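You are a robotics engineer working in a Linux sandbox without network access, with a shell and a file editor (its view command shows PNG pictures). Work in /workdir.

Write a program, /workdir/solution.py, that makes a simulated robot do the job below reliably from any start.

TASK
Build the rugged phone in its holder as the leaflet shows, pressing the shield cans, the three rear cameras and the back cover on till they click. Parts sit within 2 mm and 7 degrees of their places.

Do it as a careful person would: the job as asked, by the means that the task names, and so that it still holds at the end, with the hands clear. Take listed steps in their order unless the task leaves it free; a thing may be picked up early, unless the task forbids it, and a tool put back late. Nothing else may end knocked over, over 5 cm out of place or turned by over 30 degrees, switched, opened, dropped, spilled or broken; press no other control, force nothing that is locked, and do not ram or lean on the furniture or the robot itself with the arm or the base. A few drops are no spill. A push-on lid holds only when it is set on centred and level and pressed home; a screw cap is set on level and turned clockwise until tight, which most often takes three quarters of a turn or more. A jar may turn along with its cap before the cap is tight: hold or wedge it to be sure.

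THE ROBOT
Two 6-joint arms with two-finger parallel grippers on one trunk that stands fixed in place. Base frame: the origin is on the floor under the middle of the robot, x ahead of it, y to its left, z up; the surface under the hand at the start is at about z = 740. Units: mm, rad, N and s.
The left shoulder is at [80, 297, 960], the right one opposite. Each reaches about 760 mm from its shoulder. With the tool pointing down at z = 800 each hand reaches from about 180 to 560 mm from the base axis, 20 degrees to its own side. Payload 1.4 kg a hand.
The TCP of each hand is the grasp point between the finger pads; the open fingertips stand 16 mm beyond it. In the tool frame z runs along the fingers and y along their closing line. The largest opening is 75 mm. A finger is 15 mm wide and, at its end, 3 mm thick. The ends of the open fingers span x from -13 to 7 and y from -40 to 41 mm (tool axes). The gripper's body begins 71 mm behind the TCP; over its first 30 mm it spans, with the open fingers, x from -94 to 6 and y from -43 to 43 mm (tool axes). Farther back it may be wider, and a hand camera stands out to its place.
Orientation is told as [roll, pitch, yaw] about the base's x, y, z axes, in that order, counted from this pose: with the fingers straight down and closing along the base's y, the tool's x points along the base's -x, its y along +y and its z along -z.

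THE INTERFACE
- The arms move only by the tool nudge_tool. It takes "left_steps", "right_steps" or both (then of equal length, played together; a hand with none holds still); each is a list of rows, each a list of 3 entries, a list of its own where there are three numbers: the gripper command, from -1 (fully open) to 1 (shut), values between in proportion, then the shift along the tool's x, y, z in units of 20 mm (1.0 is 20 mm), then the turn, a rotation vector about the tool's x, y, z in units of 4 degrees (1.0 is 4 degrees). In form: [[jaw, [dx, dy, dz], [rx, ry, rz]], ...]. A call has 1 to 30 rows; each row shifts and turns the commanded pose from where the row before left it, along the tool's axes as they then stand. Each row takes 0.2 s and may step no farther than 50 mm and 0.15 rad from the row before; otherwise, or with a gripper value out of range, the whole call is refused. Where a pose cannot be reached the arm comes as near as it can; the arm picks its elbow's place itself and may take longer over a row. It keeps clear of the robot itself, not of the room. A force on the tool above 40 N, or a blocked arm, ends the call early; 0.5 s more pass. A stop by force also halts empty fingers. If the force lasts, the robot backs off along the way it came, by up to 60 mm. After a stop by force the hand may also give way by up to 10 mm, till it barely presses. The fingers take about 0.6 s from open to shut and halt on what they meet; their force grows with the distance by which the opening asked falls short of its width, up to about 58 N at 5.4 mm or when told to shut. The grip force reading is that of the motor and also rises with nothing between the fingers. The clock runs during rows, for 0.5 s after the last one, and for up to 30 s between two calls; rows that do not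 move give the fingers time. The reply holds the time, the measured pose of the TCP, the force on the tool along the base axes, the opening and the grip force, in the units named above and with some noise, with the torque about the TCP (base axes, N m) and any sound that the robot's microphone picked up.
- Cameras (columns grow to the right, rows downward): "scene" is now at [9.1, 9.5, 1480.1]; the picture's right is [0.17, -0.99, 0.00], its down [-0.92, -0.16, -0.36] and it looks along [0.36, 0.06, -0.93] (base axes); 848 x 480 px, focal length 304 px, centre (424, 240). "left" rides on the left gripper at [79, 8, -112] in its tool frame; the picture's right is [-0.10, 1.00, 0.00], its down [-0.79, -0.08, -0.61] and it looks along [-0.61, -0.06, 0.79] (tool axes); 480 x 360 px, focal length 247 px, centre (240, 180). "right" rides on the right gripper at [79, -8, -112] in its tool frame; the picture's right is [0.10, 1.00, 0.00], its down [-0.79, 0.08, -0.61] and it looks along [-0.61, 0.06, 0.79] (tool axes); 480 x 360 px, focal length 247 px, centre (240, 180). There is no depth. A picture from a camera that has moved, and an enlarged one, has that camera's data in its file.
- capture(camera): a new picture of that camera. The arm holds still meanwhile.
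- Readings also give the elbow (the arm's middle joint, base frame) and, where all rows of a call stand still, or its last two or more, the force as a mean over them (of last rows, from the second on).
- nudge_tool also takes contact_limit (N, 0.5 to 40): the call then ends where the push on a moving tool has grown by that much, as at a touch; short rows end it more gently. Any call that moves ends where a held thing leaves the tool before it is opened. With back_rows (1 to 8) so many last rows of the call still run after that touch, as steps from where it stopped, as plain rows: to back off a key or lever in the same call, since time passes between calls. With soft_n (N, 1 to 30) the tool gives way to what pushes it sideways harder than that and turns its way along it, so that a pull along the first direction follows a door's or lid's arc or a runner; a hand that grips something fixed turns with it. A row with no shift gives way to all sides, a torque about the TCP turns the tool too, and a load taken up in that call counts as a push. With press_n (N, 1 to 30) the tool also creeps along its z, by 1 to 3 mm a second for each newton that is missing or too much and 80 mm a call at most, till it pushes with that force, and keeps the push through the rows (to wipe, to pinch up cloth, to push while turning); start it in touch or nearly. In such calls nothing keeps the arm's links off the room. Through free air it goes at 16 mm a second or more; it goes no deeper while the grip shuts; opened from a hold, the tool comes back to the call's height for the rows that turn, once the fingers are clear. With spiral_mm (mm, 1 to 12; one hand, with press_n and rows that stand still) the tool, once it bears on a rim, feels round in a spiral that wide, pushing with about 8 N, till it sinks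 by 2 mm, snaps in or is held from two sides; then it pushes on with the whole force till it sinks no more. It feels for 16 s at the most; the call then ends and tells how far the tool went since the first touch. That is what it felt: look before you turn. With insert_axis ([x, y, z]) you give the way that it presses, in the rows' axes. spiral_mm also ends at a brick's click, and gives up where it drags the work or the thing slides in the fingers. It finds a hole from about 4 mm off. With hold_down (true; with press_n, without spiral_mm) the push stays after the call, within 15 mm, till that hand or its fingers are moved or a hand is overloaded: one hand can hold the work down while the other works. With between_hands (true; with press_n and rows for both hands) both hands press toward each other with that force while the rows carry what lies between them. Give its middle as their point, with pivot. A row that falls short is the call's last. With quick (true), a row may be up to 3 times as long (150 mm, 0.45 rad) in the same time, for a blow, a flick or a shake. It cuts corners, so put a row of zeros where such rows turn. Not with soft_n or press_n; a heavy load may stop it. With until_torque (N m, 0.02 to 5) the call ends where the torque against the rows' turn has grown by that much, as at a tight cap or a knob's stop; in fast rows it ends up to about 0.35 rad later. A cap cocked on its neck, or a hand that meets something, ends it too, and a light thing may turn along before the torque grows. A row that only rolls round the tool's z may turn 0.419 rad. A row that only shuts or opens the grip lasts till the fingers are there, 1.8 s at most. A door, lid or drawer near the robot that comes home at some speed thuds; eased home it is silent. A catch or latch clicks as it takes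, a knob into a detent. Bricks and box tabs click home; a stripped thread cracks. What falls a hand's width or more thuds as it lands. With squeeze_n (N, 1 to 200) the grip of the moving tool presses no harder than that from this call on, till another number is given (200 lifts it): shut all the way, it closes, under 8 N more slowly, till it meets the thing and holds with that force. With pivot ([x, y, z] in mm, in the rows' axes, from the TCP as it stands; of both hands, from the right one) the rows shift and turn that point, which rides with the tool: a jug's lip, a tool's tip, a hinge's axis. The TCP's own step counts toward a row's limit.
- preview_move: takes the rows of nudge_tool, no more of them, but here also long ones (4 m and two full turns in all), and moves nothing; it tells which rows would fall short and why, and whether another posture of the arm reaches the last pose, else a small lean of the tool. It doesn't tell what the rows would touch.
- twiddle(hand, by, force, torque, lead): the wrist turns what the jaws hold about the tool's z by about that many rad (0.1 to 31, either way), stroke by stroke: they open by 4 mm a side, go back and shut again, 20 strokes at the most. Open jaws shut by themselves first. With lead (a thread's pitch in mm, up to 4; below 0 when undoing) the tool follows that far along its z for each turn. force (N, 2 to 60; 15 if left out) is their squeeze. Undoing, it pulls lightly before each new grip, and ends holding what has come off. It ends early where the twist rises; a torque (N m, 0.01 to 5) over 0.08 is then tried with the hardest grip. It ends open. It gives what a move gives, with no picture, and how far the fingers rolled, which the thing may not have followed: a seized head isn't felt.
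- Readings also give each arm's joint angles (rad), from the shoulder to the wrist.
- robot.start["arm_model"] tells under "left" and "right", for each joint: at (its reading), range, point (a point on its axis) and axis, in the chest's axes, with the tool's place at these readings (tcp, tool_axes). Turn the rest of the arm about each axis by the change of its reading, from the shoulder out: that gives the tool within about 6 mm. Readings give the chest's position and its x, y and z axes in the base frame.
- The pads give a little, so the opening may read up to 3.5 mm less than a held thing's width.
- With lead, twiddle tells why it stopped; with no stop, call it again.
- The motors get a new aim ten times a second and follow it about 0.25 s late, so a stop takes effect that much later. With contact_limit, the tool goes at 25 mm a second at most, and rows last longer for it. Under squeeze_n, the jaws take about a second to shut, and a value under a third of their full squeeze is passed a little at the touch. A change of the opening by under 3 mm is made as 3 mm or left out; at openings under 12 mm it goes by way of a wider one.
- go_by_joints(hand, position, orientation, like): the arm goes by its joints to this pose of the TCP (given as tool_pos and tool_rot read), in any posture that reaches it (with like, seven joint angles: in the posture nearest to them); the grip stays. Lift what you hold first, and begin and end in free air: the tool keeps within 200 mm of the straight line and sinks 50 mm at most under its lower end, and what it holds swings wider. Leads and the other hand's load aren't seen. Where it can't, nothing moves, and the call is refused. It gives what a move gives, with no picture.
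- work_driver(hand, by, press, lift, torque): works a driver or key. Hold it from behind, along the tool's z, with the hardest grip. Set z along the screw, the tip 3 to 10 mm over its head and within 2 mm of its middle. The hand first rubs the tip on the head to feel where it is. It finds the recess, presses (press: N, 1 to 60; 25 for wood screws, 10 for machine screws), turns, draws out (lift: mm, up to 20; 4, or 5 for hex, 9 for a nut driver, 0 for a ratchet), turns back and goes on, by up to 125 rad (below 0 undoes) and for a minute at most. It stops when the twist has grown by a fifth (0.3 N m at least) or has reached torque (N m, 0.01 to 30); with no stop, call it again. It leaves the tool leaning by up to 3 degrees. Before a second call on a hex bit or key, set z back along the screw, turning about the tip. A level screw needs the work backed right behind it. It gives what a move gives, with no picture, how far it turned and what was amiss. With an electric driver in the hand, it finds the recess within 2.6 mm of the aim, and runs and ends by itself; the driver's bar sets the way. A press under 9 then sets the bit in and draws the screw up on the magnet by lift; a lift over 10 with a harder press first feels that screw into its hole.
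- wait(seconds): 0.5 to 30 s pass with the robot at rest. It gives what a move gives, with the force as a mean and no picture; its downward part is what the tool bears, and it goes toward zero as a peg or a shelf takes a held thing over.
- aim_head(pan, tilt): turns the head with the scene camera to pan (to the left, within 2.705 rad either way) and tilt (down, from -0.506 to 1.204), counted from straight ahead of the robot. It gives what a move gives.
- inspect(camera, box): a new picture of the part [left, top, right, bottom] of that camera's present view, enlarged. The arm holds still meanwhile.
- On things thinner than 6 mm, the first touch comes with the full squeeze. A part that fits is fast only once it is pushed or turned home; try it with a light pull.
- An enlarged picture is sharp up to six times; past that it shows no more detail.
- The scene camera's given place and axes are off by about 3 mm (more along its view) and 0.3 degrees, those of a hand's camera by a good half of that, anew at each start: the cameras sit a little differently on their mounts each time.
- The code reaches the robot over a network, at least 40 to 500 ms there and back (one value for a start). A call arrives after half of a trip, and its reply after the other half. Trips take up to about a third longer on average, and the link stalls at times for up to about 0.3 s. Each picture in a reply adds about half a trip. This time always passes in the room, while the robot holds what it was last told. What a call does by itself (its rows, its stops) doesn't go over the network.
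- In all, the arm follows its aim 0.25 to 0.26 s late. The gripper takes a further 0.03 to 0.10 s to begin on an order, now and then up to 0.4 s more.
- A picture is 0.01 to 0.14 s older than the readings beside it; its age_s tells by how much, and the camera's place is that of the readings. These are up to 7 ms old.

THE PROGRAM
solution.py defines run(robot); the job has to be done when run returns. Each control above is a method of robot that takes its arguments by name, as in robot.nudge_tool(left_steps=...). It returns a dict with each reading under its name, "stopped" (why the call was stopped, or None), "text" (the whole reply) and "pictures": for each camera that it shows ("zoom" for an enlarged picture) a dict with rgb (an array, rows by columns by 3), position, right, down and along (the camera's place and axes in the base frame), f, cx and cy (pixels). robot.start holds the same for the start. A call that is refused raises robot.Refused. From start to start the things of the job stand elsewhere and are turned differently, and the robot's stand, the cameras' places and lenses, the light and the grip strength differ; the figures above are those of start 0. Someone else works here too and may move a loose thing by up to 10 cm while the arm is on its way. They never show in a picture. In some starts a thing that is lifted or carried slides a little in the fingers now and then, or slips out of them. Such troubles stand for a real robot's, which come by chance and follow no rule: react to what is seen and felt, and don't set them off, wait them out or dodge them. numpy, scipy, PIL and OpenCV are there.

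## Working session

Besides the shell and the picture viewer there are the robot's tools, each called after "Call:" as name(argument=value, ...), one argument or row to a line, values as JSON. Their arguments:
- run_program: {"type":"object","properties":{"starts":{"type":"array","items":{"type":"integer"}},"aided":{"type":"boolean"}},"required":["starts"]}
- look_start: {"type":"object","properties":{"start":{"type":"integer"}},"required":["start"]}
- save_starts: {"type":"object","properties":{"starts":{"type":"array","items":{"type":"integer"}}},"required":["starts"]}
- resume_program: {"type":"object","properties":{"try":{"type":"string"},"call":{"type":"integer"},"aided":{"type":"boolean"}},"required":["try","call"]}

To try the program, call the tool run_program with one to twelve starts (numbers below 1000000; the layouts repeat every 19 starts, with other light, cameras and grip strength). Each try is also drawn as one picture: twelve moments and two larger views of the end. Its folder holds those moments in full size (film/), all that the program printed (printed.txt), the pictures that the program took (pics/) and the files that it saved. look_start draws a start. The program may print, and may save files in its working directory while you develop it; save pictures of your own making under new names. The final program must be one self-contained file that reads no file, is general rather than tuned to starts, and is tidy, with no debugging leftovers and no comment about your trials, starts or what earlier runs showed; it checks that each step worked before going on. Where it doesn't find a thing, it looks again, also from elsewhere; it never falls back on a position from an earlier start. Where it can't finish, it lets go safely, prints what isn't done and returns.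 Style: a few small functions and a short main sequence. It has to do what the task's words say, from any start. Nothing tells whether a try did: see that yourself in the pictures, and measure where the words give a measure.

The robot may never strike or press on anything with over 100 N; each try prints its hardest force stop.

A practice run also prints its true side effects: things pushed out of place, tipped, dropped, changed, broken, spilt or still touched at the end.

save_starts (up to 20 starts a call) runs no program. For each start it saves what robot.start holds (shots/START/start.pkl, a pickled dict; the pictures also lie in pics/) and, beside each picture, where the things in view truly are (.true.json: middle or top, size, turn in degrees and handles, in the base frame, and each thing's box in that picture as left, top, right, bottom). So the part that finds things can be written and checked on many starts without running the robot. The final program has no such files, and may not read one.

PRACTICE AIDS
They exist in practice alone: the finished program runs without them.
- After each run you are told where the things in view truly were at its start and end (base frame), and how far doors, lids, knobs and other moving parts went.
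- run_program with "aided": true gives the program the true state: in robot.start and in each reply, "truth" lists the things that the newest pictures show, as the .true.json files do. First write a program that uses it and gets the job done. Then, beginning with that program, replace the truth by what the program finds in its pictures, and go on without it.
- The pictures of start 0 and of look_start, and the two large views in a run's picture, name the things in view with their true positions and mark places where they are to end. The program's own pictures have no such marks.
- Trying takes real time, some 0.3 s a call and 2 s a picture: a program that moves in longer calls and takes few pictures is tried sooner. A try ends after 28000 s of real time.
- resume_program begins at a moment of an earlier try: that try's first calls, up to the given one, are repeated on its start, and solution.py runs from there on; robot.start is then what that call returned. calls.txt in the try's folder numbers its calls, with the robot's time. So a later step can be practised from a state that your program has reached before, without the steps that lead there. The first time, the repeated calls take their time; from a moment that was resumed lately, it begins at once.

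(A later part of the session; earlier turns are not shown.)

View /workdir/v/m0.png

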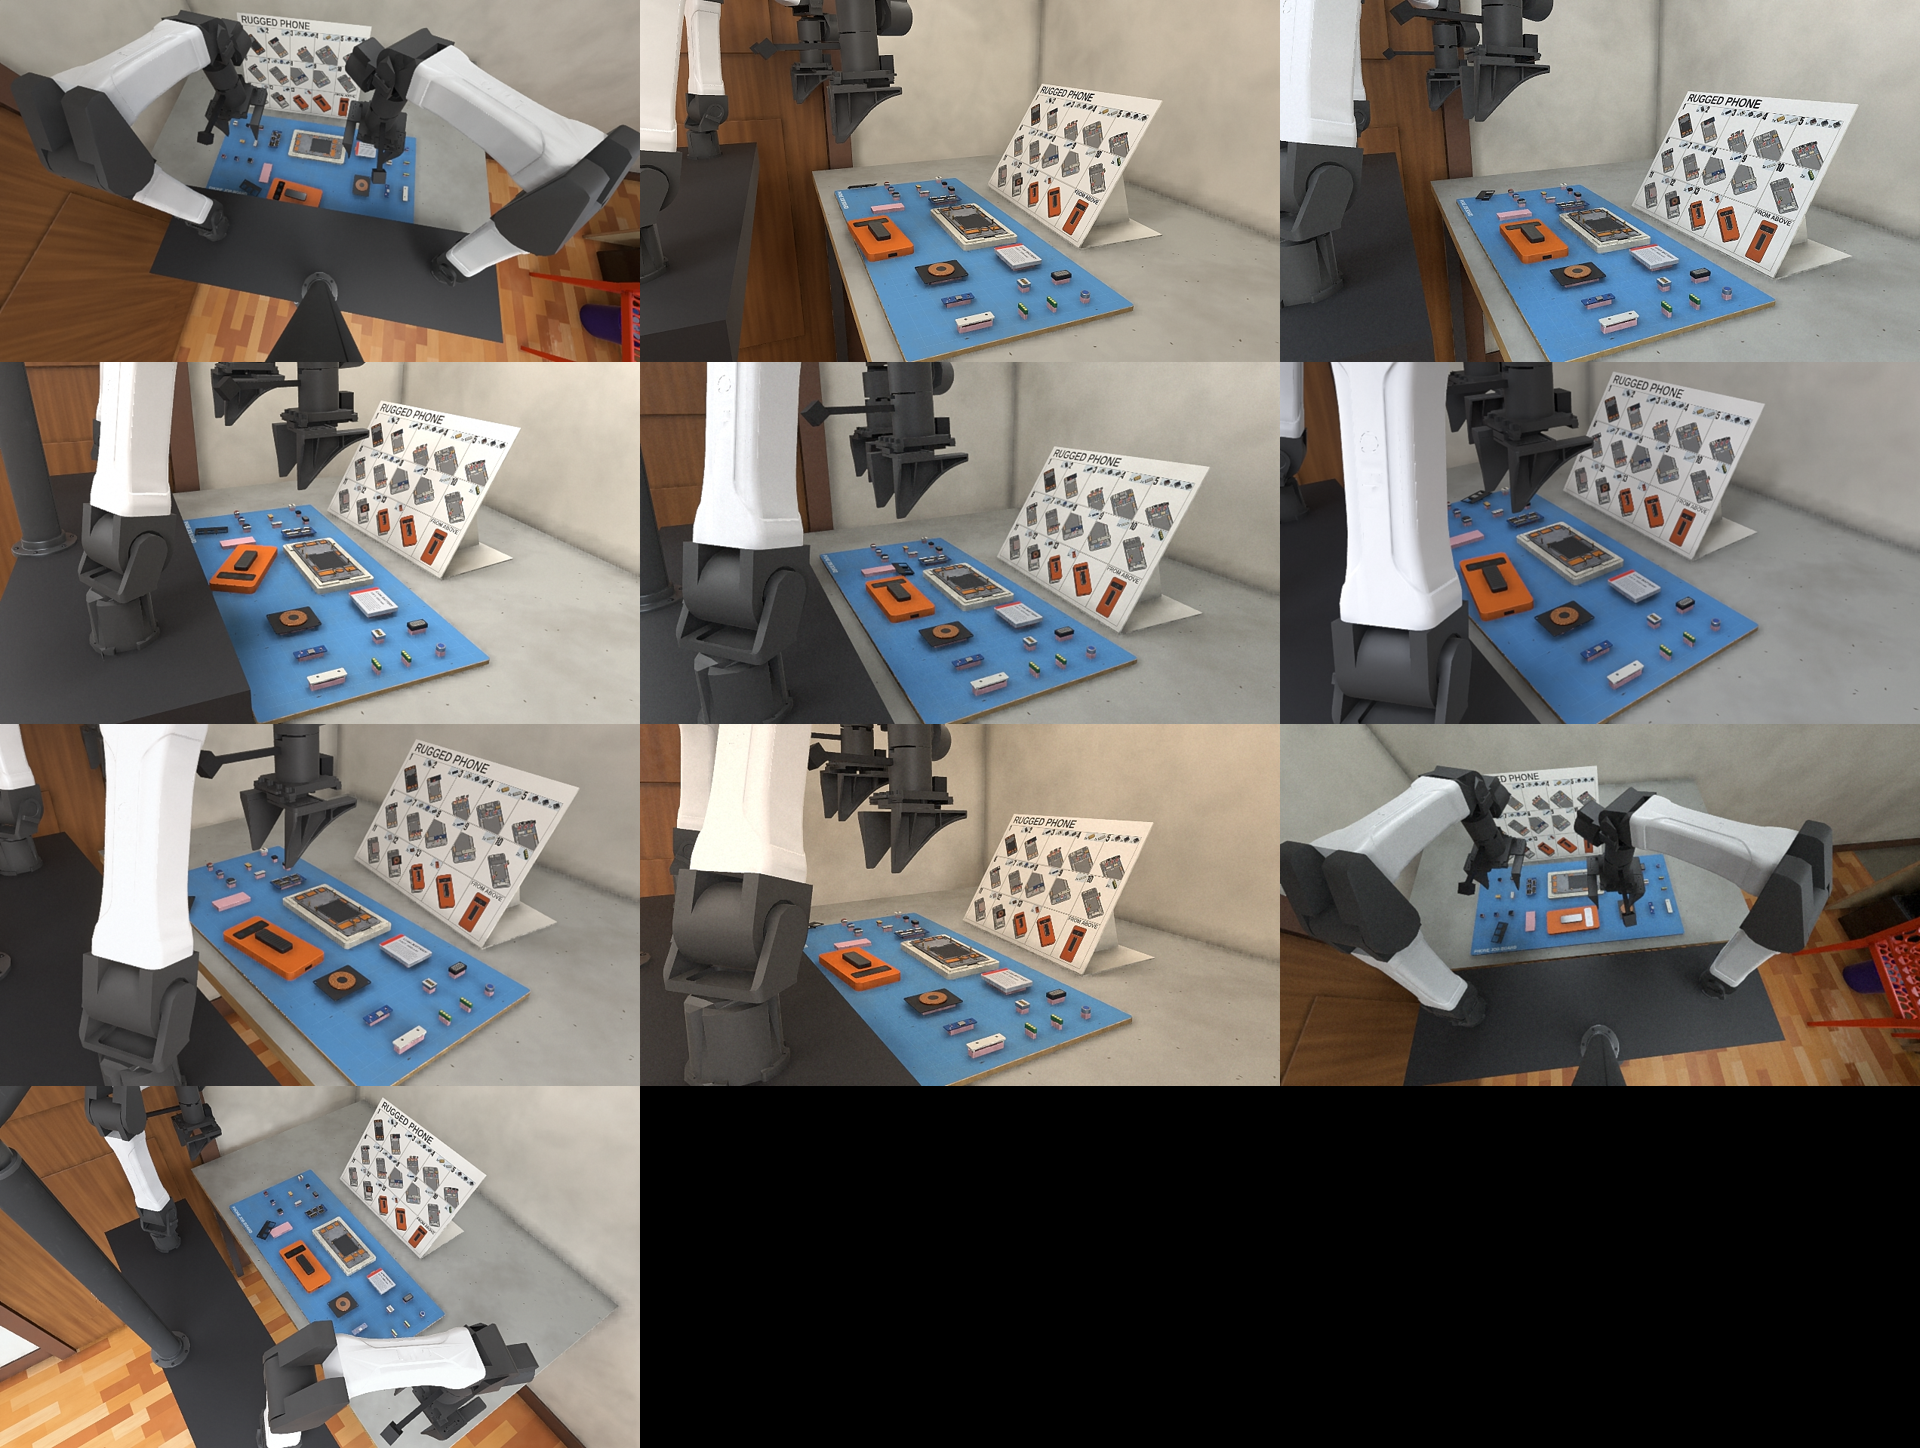

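View /workdir/v/m1.png

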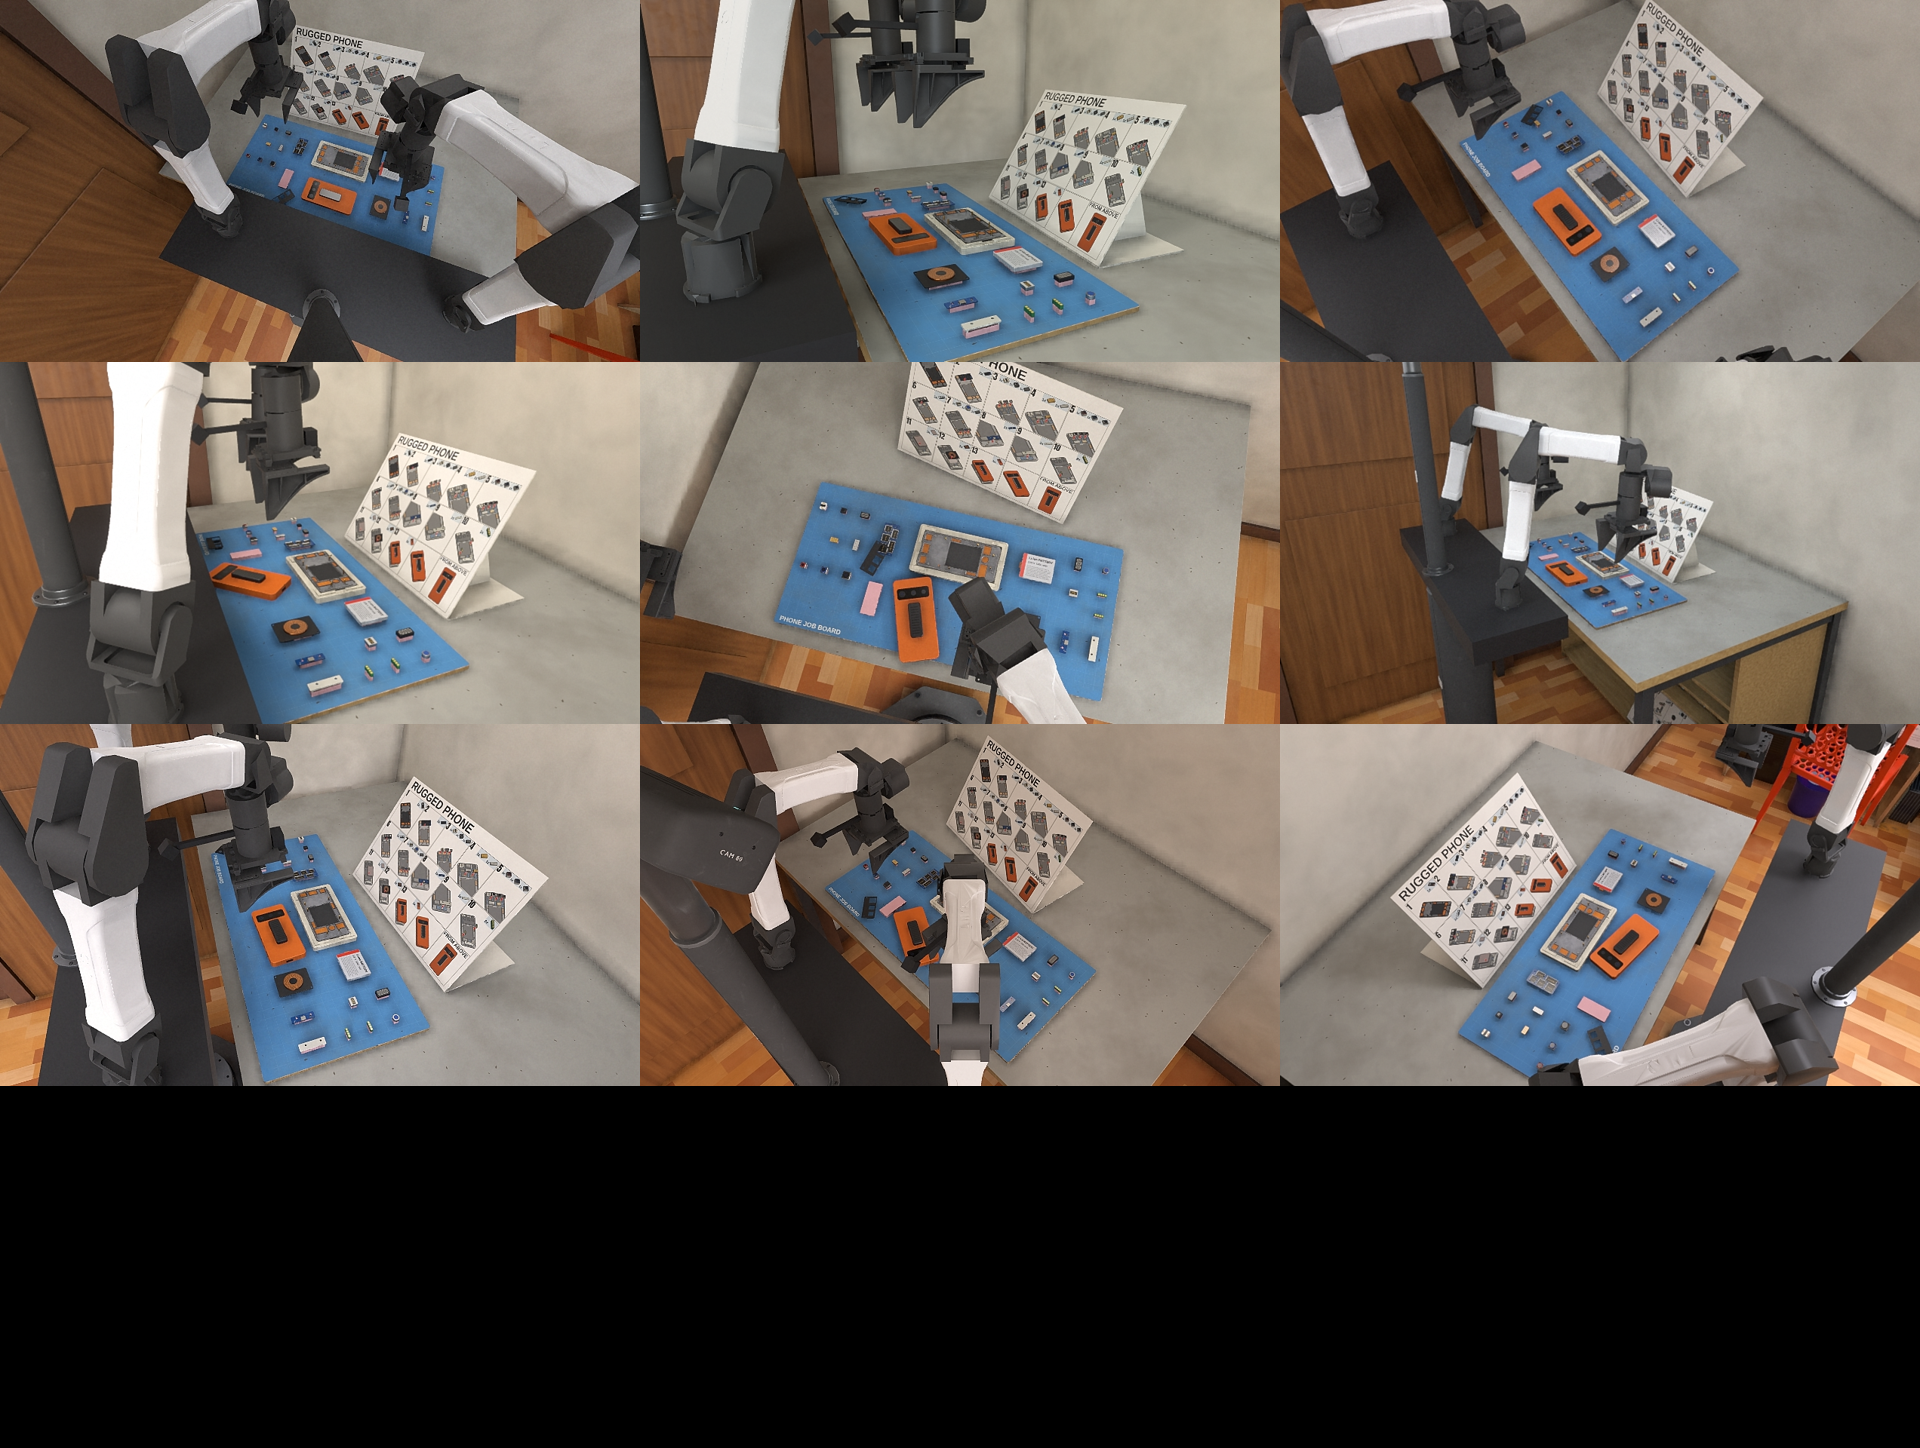

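```bash
cd /workdir; cat > solution.py <<'E'
import numpy as np
from PIL import Image
def run(robot):
    print(robot.start['text'])
    print([m for m in dir(robot) if not m.startswith('_')])
    # start 14 : scene from above
    for i,box in enumerate([[330,0,490,110],[440,0,600,110],[520,40,680,150],[330,70,490,180],[440,80,600,190],[500,110,660,220],[350,200,500,310],[210,170,360,290],[490,230,650,330],[490,320,650,420],[300,270,420,410]]):
        r=robot.inspect(camera='scene',box=box)
        if i==0: print(r['text'], r.keys(), {k:(v.shape if hasattr(v,'shape') else v) for k,v in r['pictures']['zoom'].items()})
E
```

```text
(no output)
```

Call:
run_program(
  starts=[14],
  aided=true,
)

```text
start 14: the program ran to its end; ended at 3 s after 11 calls; force stops 0; side effects: none; picture: runs/003_start14/film.png
truly, at the start (base frame, mm): earpiece middle [553.0, 261.0, 759.0], turned 0.0 degrees; selfie camera middle [553.0, 311.0, 759.0], turned -90.0 degrees; headphone socket middle [553.0, 358.0, 759.0], turned -90.0 degrees; loudspeaker middle [553.0, -219.0, 759.0], turned -90.0 degrees; vibration motor middle [553.0, -279.0, 759.0], turned -90.0 degrees; sim reader middle [488.0, -219.0, 759.0], turned 0.0 degrees; antenna strip middle [498.0, -279.0, 759.0], turned -90.0 degrees; antenna strip middle [453.0, -279.0, 759.0], turned -90.0 degrees; main board middle [513.0, 196.0, 758.0], turned -90.0 degrees; camera bracket middle [464.0, 213.0, 756.0], turned 73.0 degrees; charge port board middle [383.0, -219.0, 758.0], turned -90.0 degrees; port guard middle [383.0, -279.0, 759.0], turned -90.0 degrees; flat battery middle [523.0, -132.0, 760.0], turned -90.0 degrees; charging coil middle [388.0, -134.0, 758.0], turned -90.0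 degrees; long shield can middle [483.0, 261.0, 758.0], turned -90.0 degrees; short shield can middle [483.0, 311.0, 758.0], turned 0.0 degrees
truly, at the end (base frame, mm): earpiece middle [553.0, 261.0, 759.0], turned 0.0 degrees; selfie camera middle [553.0, 311.0, 759.0], turned -90.0 degrees; headphone socket middle [553.0, 358.0, 759.0], turned -90.0 degrees; loudspeaker middle [553.0, -219.0, 759.0], turned -90.0 degrees; vibration motor middle [553.0, -279.0, 759.0], turned -90.0 degrees; sim reader middle [488.0, -219.0, 759.0], turned 0.0 degrees; antenna strip middle [498.0, -279.0, 759.0], turned -90.0 degrees; antenna strip middle [453.0, -279.0, 759.0], turned -90.0 degrees; main board middle [513.0, 196.0, 758.0], turned -90.0 degrees; camera bracket middle [464.0, 213.0, 756.0], turned 73.0 degrees; charge port board middle [383.0, -219.0, 758.0], turned -90.0 degrees; port guard middle [383.0, -279.0, 759.0], turned -90.0 degrees; flat battery middle [523.0, -132.0, 760.0], turned -90.0 degrees; charging coil middle [388.0, -134.0, 758.0], turned -90.0 degrees; long shield can middle [483.0, 261.0, 758.0], turned -90.0 degrees; short shield can middle [483.0, 311.0, 758.0], turned 0.0 degrees
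clock: 0.0
left_tool_pos: [242.4, 481.4, 1024.3]
left_tool_rot: [0.016, 0.0, 0.002]
left_force: [0.1, -0.1, 0.3]
left_wrist_torque: [-0.01, 0.02, -0.02]
left_width: 75.0
left_gripper_force: 0.0
left_joint angles: [-0.67, 0.072, 0.0, 1.574, 1.485, 1.583, -0.667]
left_elbow: [90.9, 323.9, 1223.0]
right_tool_pos: [262.0, -72.9, 973.8]
right_tool_rot: [0.011, 0.0, 0.005]
right_force: [-0.5, 0.4, -1.0]
right_wrist_torque: [0.0, 0.0, 0.0]
right_width: 75.0
right_gripper_force: 0.1
right_joint angles: [0.742, 0.232, 0.0, 1.59, 1.312, 1.562, 0.737]
right_elbow: [120.2, -245.0, 1217.2]
chest position: [-0.0, 0.0, 960.0]
chest axes: [[1.0, -0.0004, 0.0], [0.0004, 1.0, 0.0], [0.0, 0.0, 1.0]]
['Refused', 'start']
4.36 times; it has an f, cx and cy of its own dict_keys(['stopped', 'text', '4.36 times; it has an f, cx and cy of its own', 'truth', 'pictures']) {'position': (3,), 'right': (3,), 'down': (3,), 'along': (3,), 'f': 2877.4, 'cx': 485.1, 'cy': 1047.3, 'age_s': 0.06, 'rgb': (480, 848, 3)}
```

```bash
cd /workdir; ls -R runs/003_start14 | head -60; cat runs/003_start14/calls.txt
```

```text
runs/003_start14:
calls.txt
film
film.png
pics
printed.txt
solution.py

runs/003_start14/film:
00_0s.png
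01_0s.png
02_0s.png
03_0s.png
04_0s.png
05_0s.png
06_3s.png
07_3s.png
08_3s.png
09_3s.png
10_3s.png
11_3s.png

runs/003_start14/pics:
000_left.json
000_left.png
000_right.json
000_right.png
000_scene.json
000_scene.png
001_zoom.json
001_zoom.png
002_zoom.json
002_zoom.png
003_zoom.json
003_zoom.png
004_zoom.json
004_zoom.png
005_zoom.json
005_zoom.png
006_zoom.json
006_zoom.png
007_zoom.json
007_zoom.png
008_zoom.json
008_zoom.png
009_zoom.json
009_zoom.png
010_zoom.json
010_zoom.png
011_zoom.json
011_zoom.png
1 0.1 s inspect
2 0.3 s inspect
3 0.6 s inspect
4 0.8 s inspect
5 1.1 s inspect
6 1.3 s inspect
7 1.5 s inspect
8 1.8 s inspect
9 2.0 s inspect
10 2.2 s inspect
11 2.5 s inspect
```

View /workdir/runs/003_start14/pics/004_zoom.png

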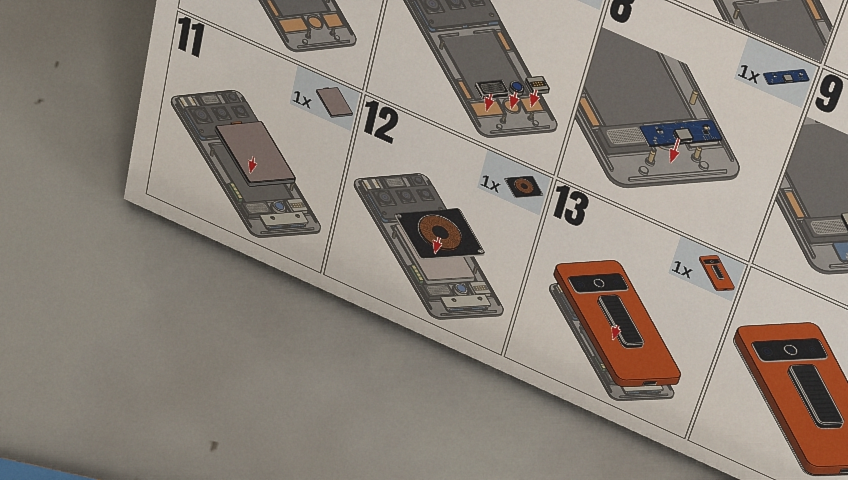

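View /workdir/runs/003_start14/pics/007_zoom.png

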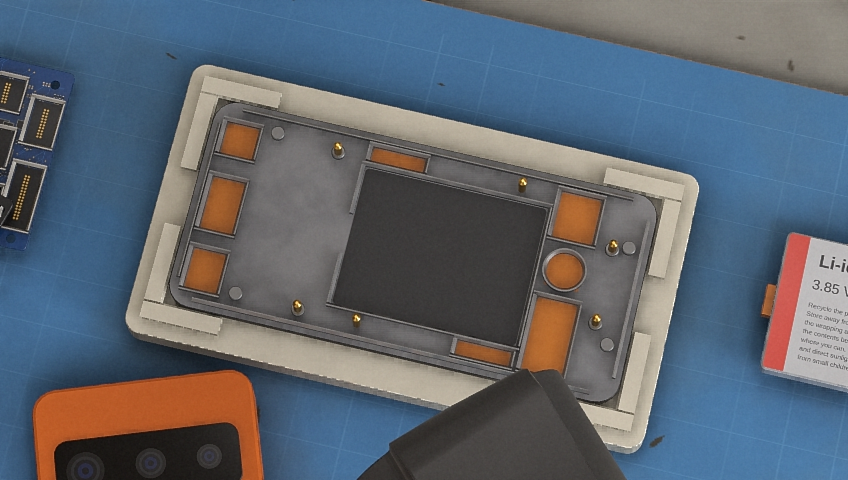

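View /workdir/runs/003_start14/pics/008_zoom.png

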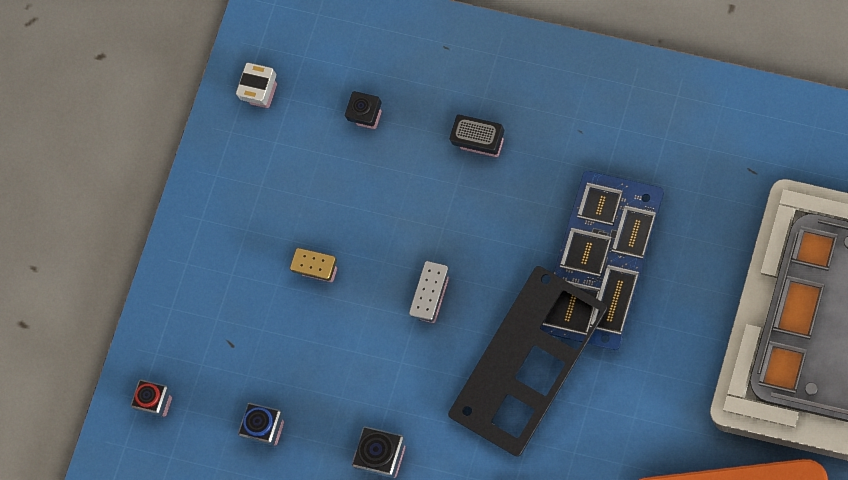

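View /workdir/runs/003_start14/film.png

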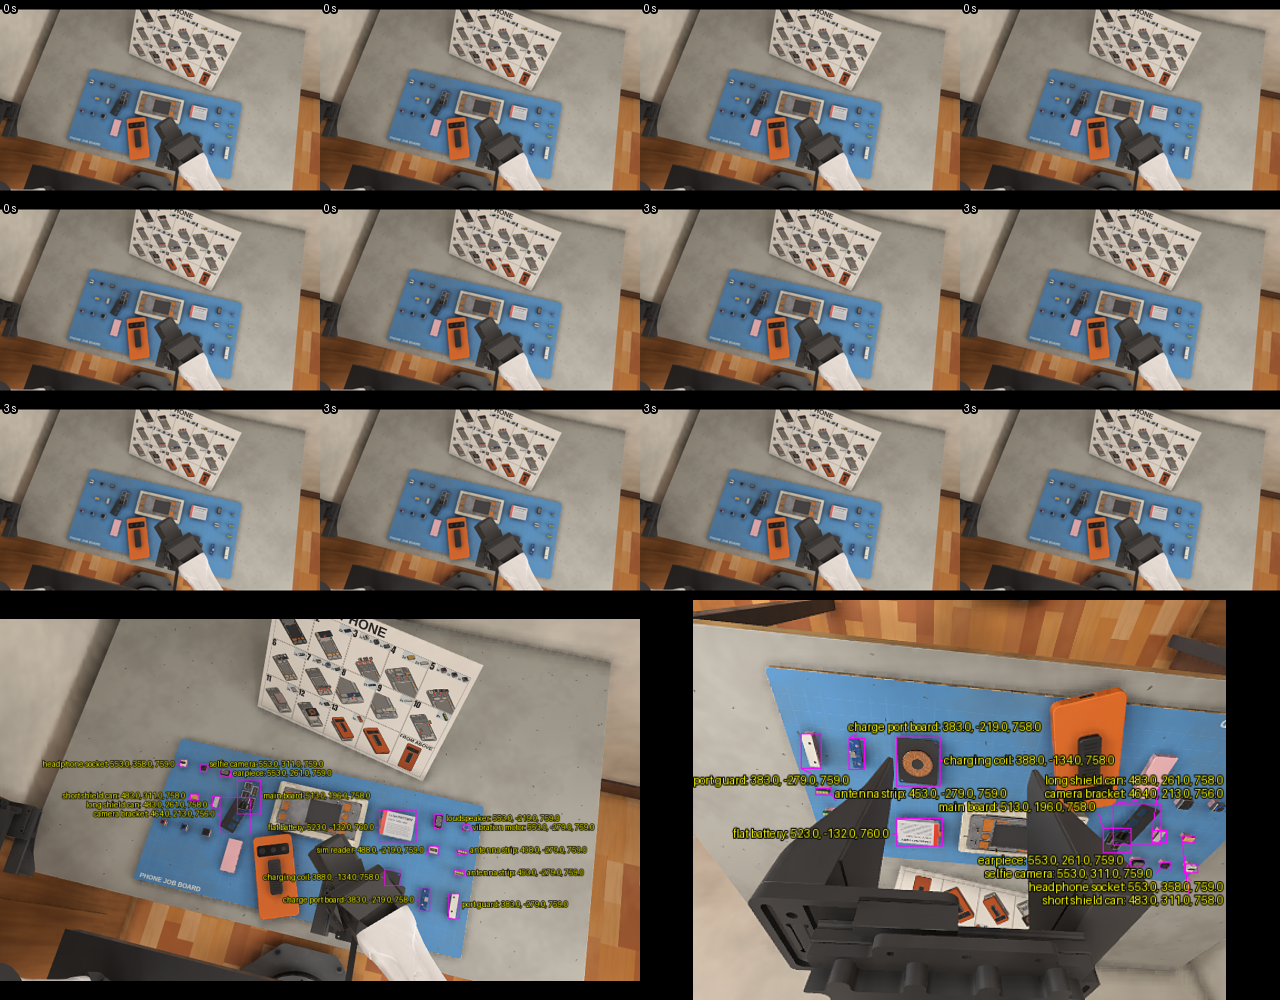

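```bash
cd /workdir; cat > solution.py <<'E'
import numpy as np
from PIL import Image
import cv2
def run(robot):
    # start 6 leaflet corners in the scene picture
    k=848/640
    c=np.float32([[416,739-724],[578,788-724],[484,948-724],[355,866-724]])*k
    H=cv2.getPerspectiveTransform(np.float32([[0,0],[1,0],[1,1],[0,1]]),c)
    for r in range(3):
        for q in range(5):
            u0,u1=q/5,(q+1)/5
            v0,v1=0.11+r*0.295,0.11+(r+1)*0.295
            p=cv2.perspectiveTransform(np.float32([[[u0,v0],[u1,v0],[u1,v1],[u0,v1]]]),H)[0]
            m=p.mean(0)
            robot.inspect(camera='scene',box=[int(m[0]-70),int(m[1]-40),int(m[0]+70),int(m[1]+40)])
E
```

```text
(no output)
```

Call:
run_program(
  starts=[6],
)

```text
start 6: the program ran to its end; ended at 3 s after 15 calls; force stops 0; side effects: none; picture: runs/004_start6/film.png
truly, at the start (base frame, mm): earpiece middle [553.0, 211.0, 759.0], turned 0.0 degrees; selfie camera middle [553.0, 261.0, 759.0], turned -90.0 degrees; headphone socket middle [553.0, 308.0, 759.0], turned -90.0 degrees; loudspeaker middle [553.0, -269.0, 759.0], turned -90.0 degrees; vibration motor middle [553.0, -329.0, 759.0], turned -90.0 degrees; sim reader middle [488.0, -269.0, 759.0], turned 0.0 degrees; antenna strip middle [498.0, -329.0, 759.0], turned -90.0 degrees; antenna strip middle [453.0, -329.0, 759.0], turned -90.0 degrees; main board middle [513.0, 146.0, 758.0], turned -90.0 degrees; camera bracket middle [295.0, 186.0, 751.0], turned -35.0 degrees; charge port board middle [383.0, -269.0, 758.0], turned -90.0 degrees; port guard middle [383.0, -329.0, 759.0], turned -90.0 degrees; flat battery middle [523.0, -182.0, 760.0], turned -90.0 degrees; charging coil middle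 [388.0, -184.0, 758.0], turned -90.0 degrees; long shield can middle [483.0, 211.0, 758.0], turned -90.0 degrees; short shield can middle [483.0, 261.0, 758.0], turned 0.0 degrees
truly, at the end (base frame, mm): earpiece middle [553.0, 211.0, 759.0], turned 0.0 degrees; selfie camera middle [553.0, 261.0, 759.0], turned -90.0 degrees; headphone socket middle [553.0, 308.0, 759.0], turned -90.0 degrees; loudspeaker middle [553.0, -269.0, 759.0], turned -90.0 degrees; vibration motor middle [553.0, -329.0, 759.0], turned -90.0 degrees; sim reader middle [488.0, -269.0, 759.0], turned 0.0 degrees; antenna strip middle [498.0, -329.0, 759.0], turned -90.0 degrees; antenna strip middle [453.0, -329.0, 759.0], turned -90.0 degrees; main board middle [513.0, 146.0, 758.0], turned -90.0 degrees; camera bracket middle [295.0, 186.0, 751.0], turned -35.0 degrees; charge port board middle [383.0, -269.0, 758.0], turned -90.0 degrees; port guard middle [383.0, -329.0, 759.0], turned -90.0 degrees; flat battery middle [523.0, -182.0, 760.0], turned -90.0 degrees; charging coil middle [388.0, -184.0, 758.0], turned -90.0 degrees; long shield can middle [483.0, 211.0, 758.0], turned -90.0 degrees; short shield can middle [483.0, 261.0, 758.0], turned 0.0 degrees
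```

```bash
cd /workdir; python3 -c "
from PIL import Image
for k in range(3):
    M=Image.new('RGB',(3*560,2*480))
    for q in range(5):
        im=Image.open(f'runs/004_start6/pics/{k*5+q+1:03d}_zoom.png').crop((144,0,704,480))
        M.paste(im,((q%3)*560,(q//3)*480))
    M.save(f'v/l{k}.png')
"
```

```text
(no output)
```

View /workdir/v/l0.png

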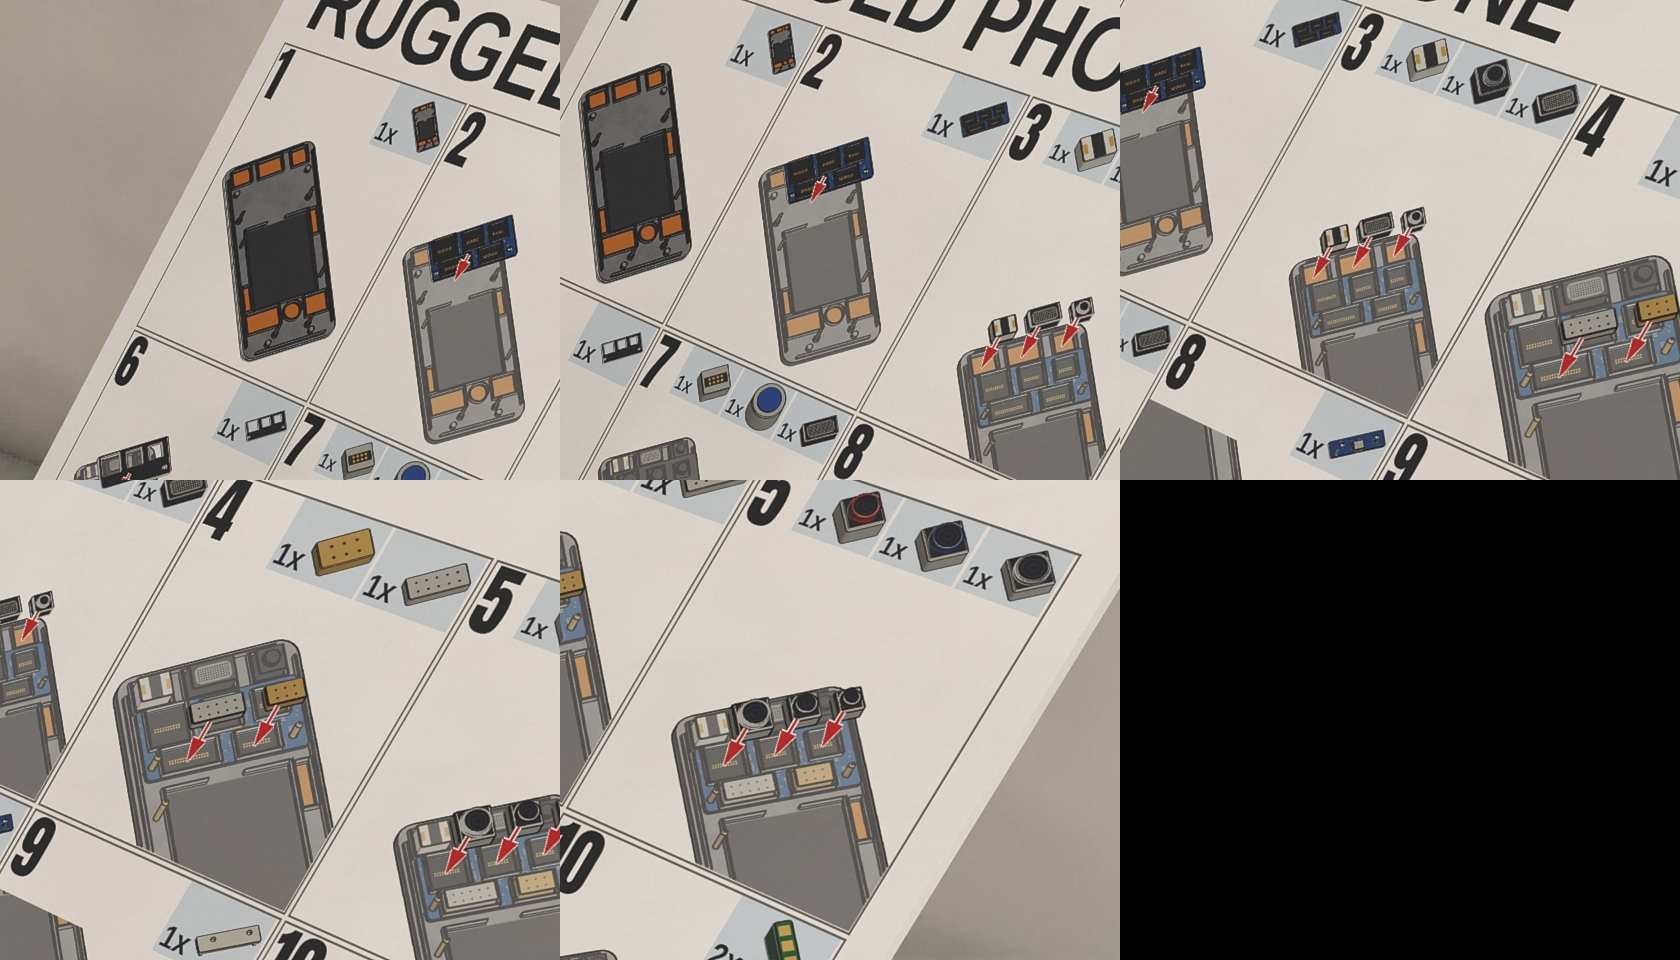

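View /workdir/v/l1.png

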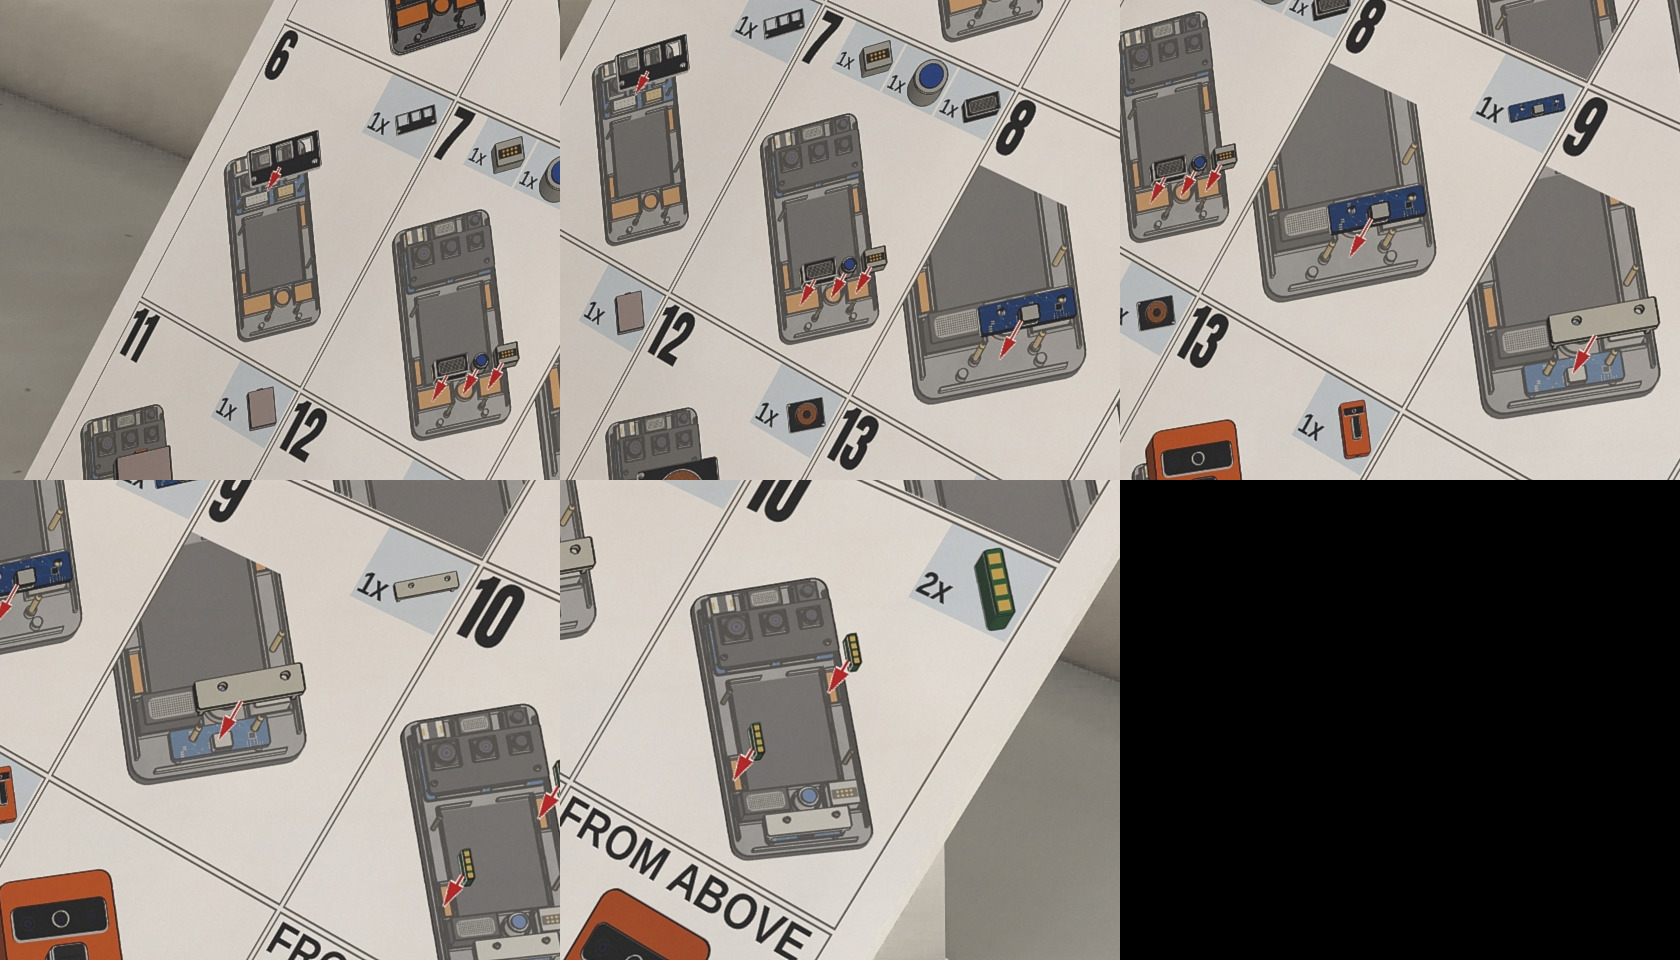

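View /workdir/v/l2.png

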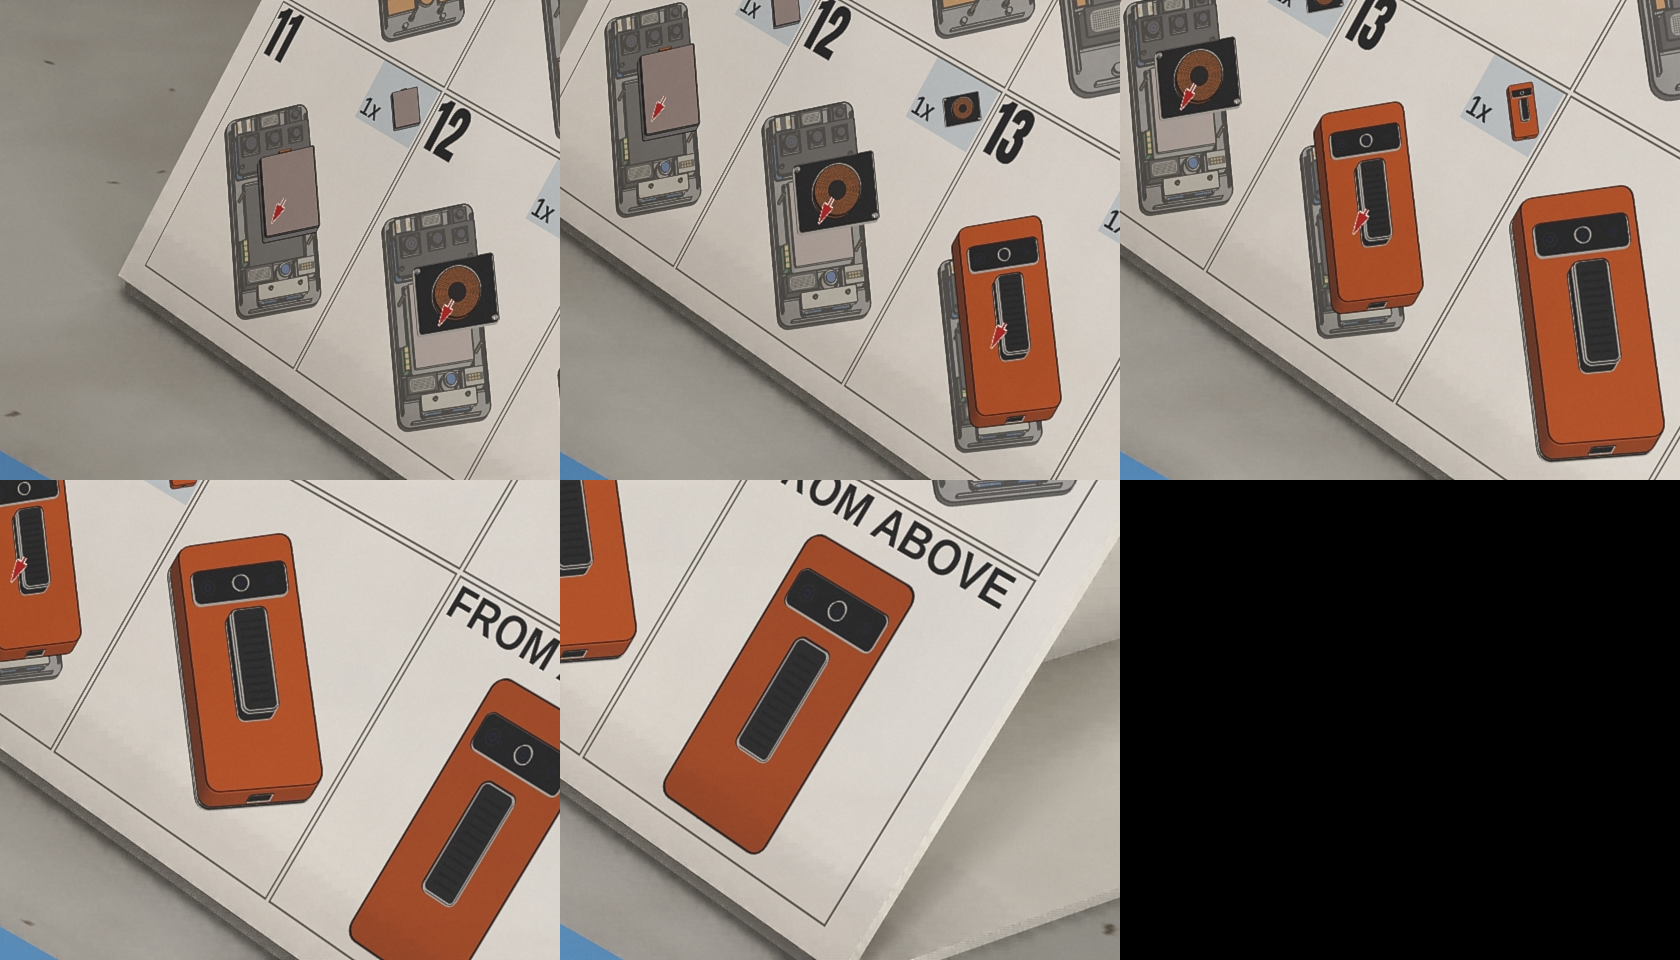

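```bash
cd /workdir; cat > solution.py <<'E'
import numpy as np, time, pickle
def run(robot):
    log=[]
    def go(d,n=1,rot=(0,0,0),jaw=-1,tag=''):
        t=time.time()
        r=robot.nudge_tool(left_steps=[[jaw,[x/20/n for x in d],[x/4/n for x in rot]]]*n)
        log.append((d,rot,{k:v for k,v in r.items() if k not in('pictures',)}))
        print(tag,d,rot,r['clock'],r['left_tool_pos'],r['left_tool_rot'],r['left_joint angles'],r['left_force'],list(r['pictures']),round(time.time()-t,2))
        return r
    r=go((0,0,0)); print(r['text'])
    go((0,0,0))
    go((-80,0,100),5)
    go((0,0,0))
    for ax in range(3):
        for s in (1,-1,1):
            for i in range(8):
                d=[0,0,0]; d[ax]=s*1.0
                go(d)
    pickle.dump(log,open('log.pkl','wb'))
E
```

```text
(no output)
```

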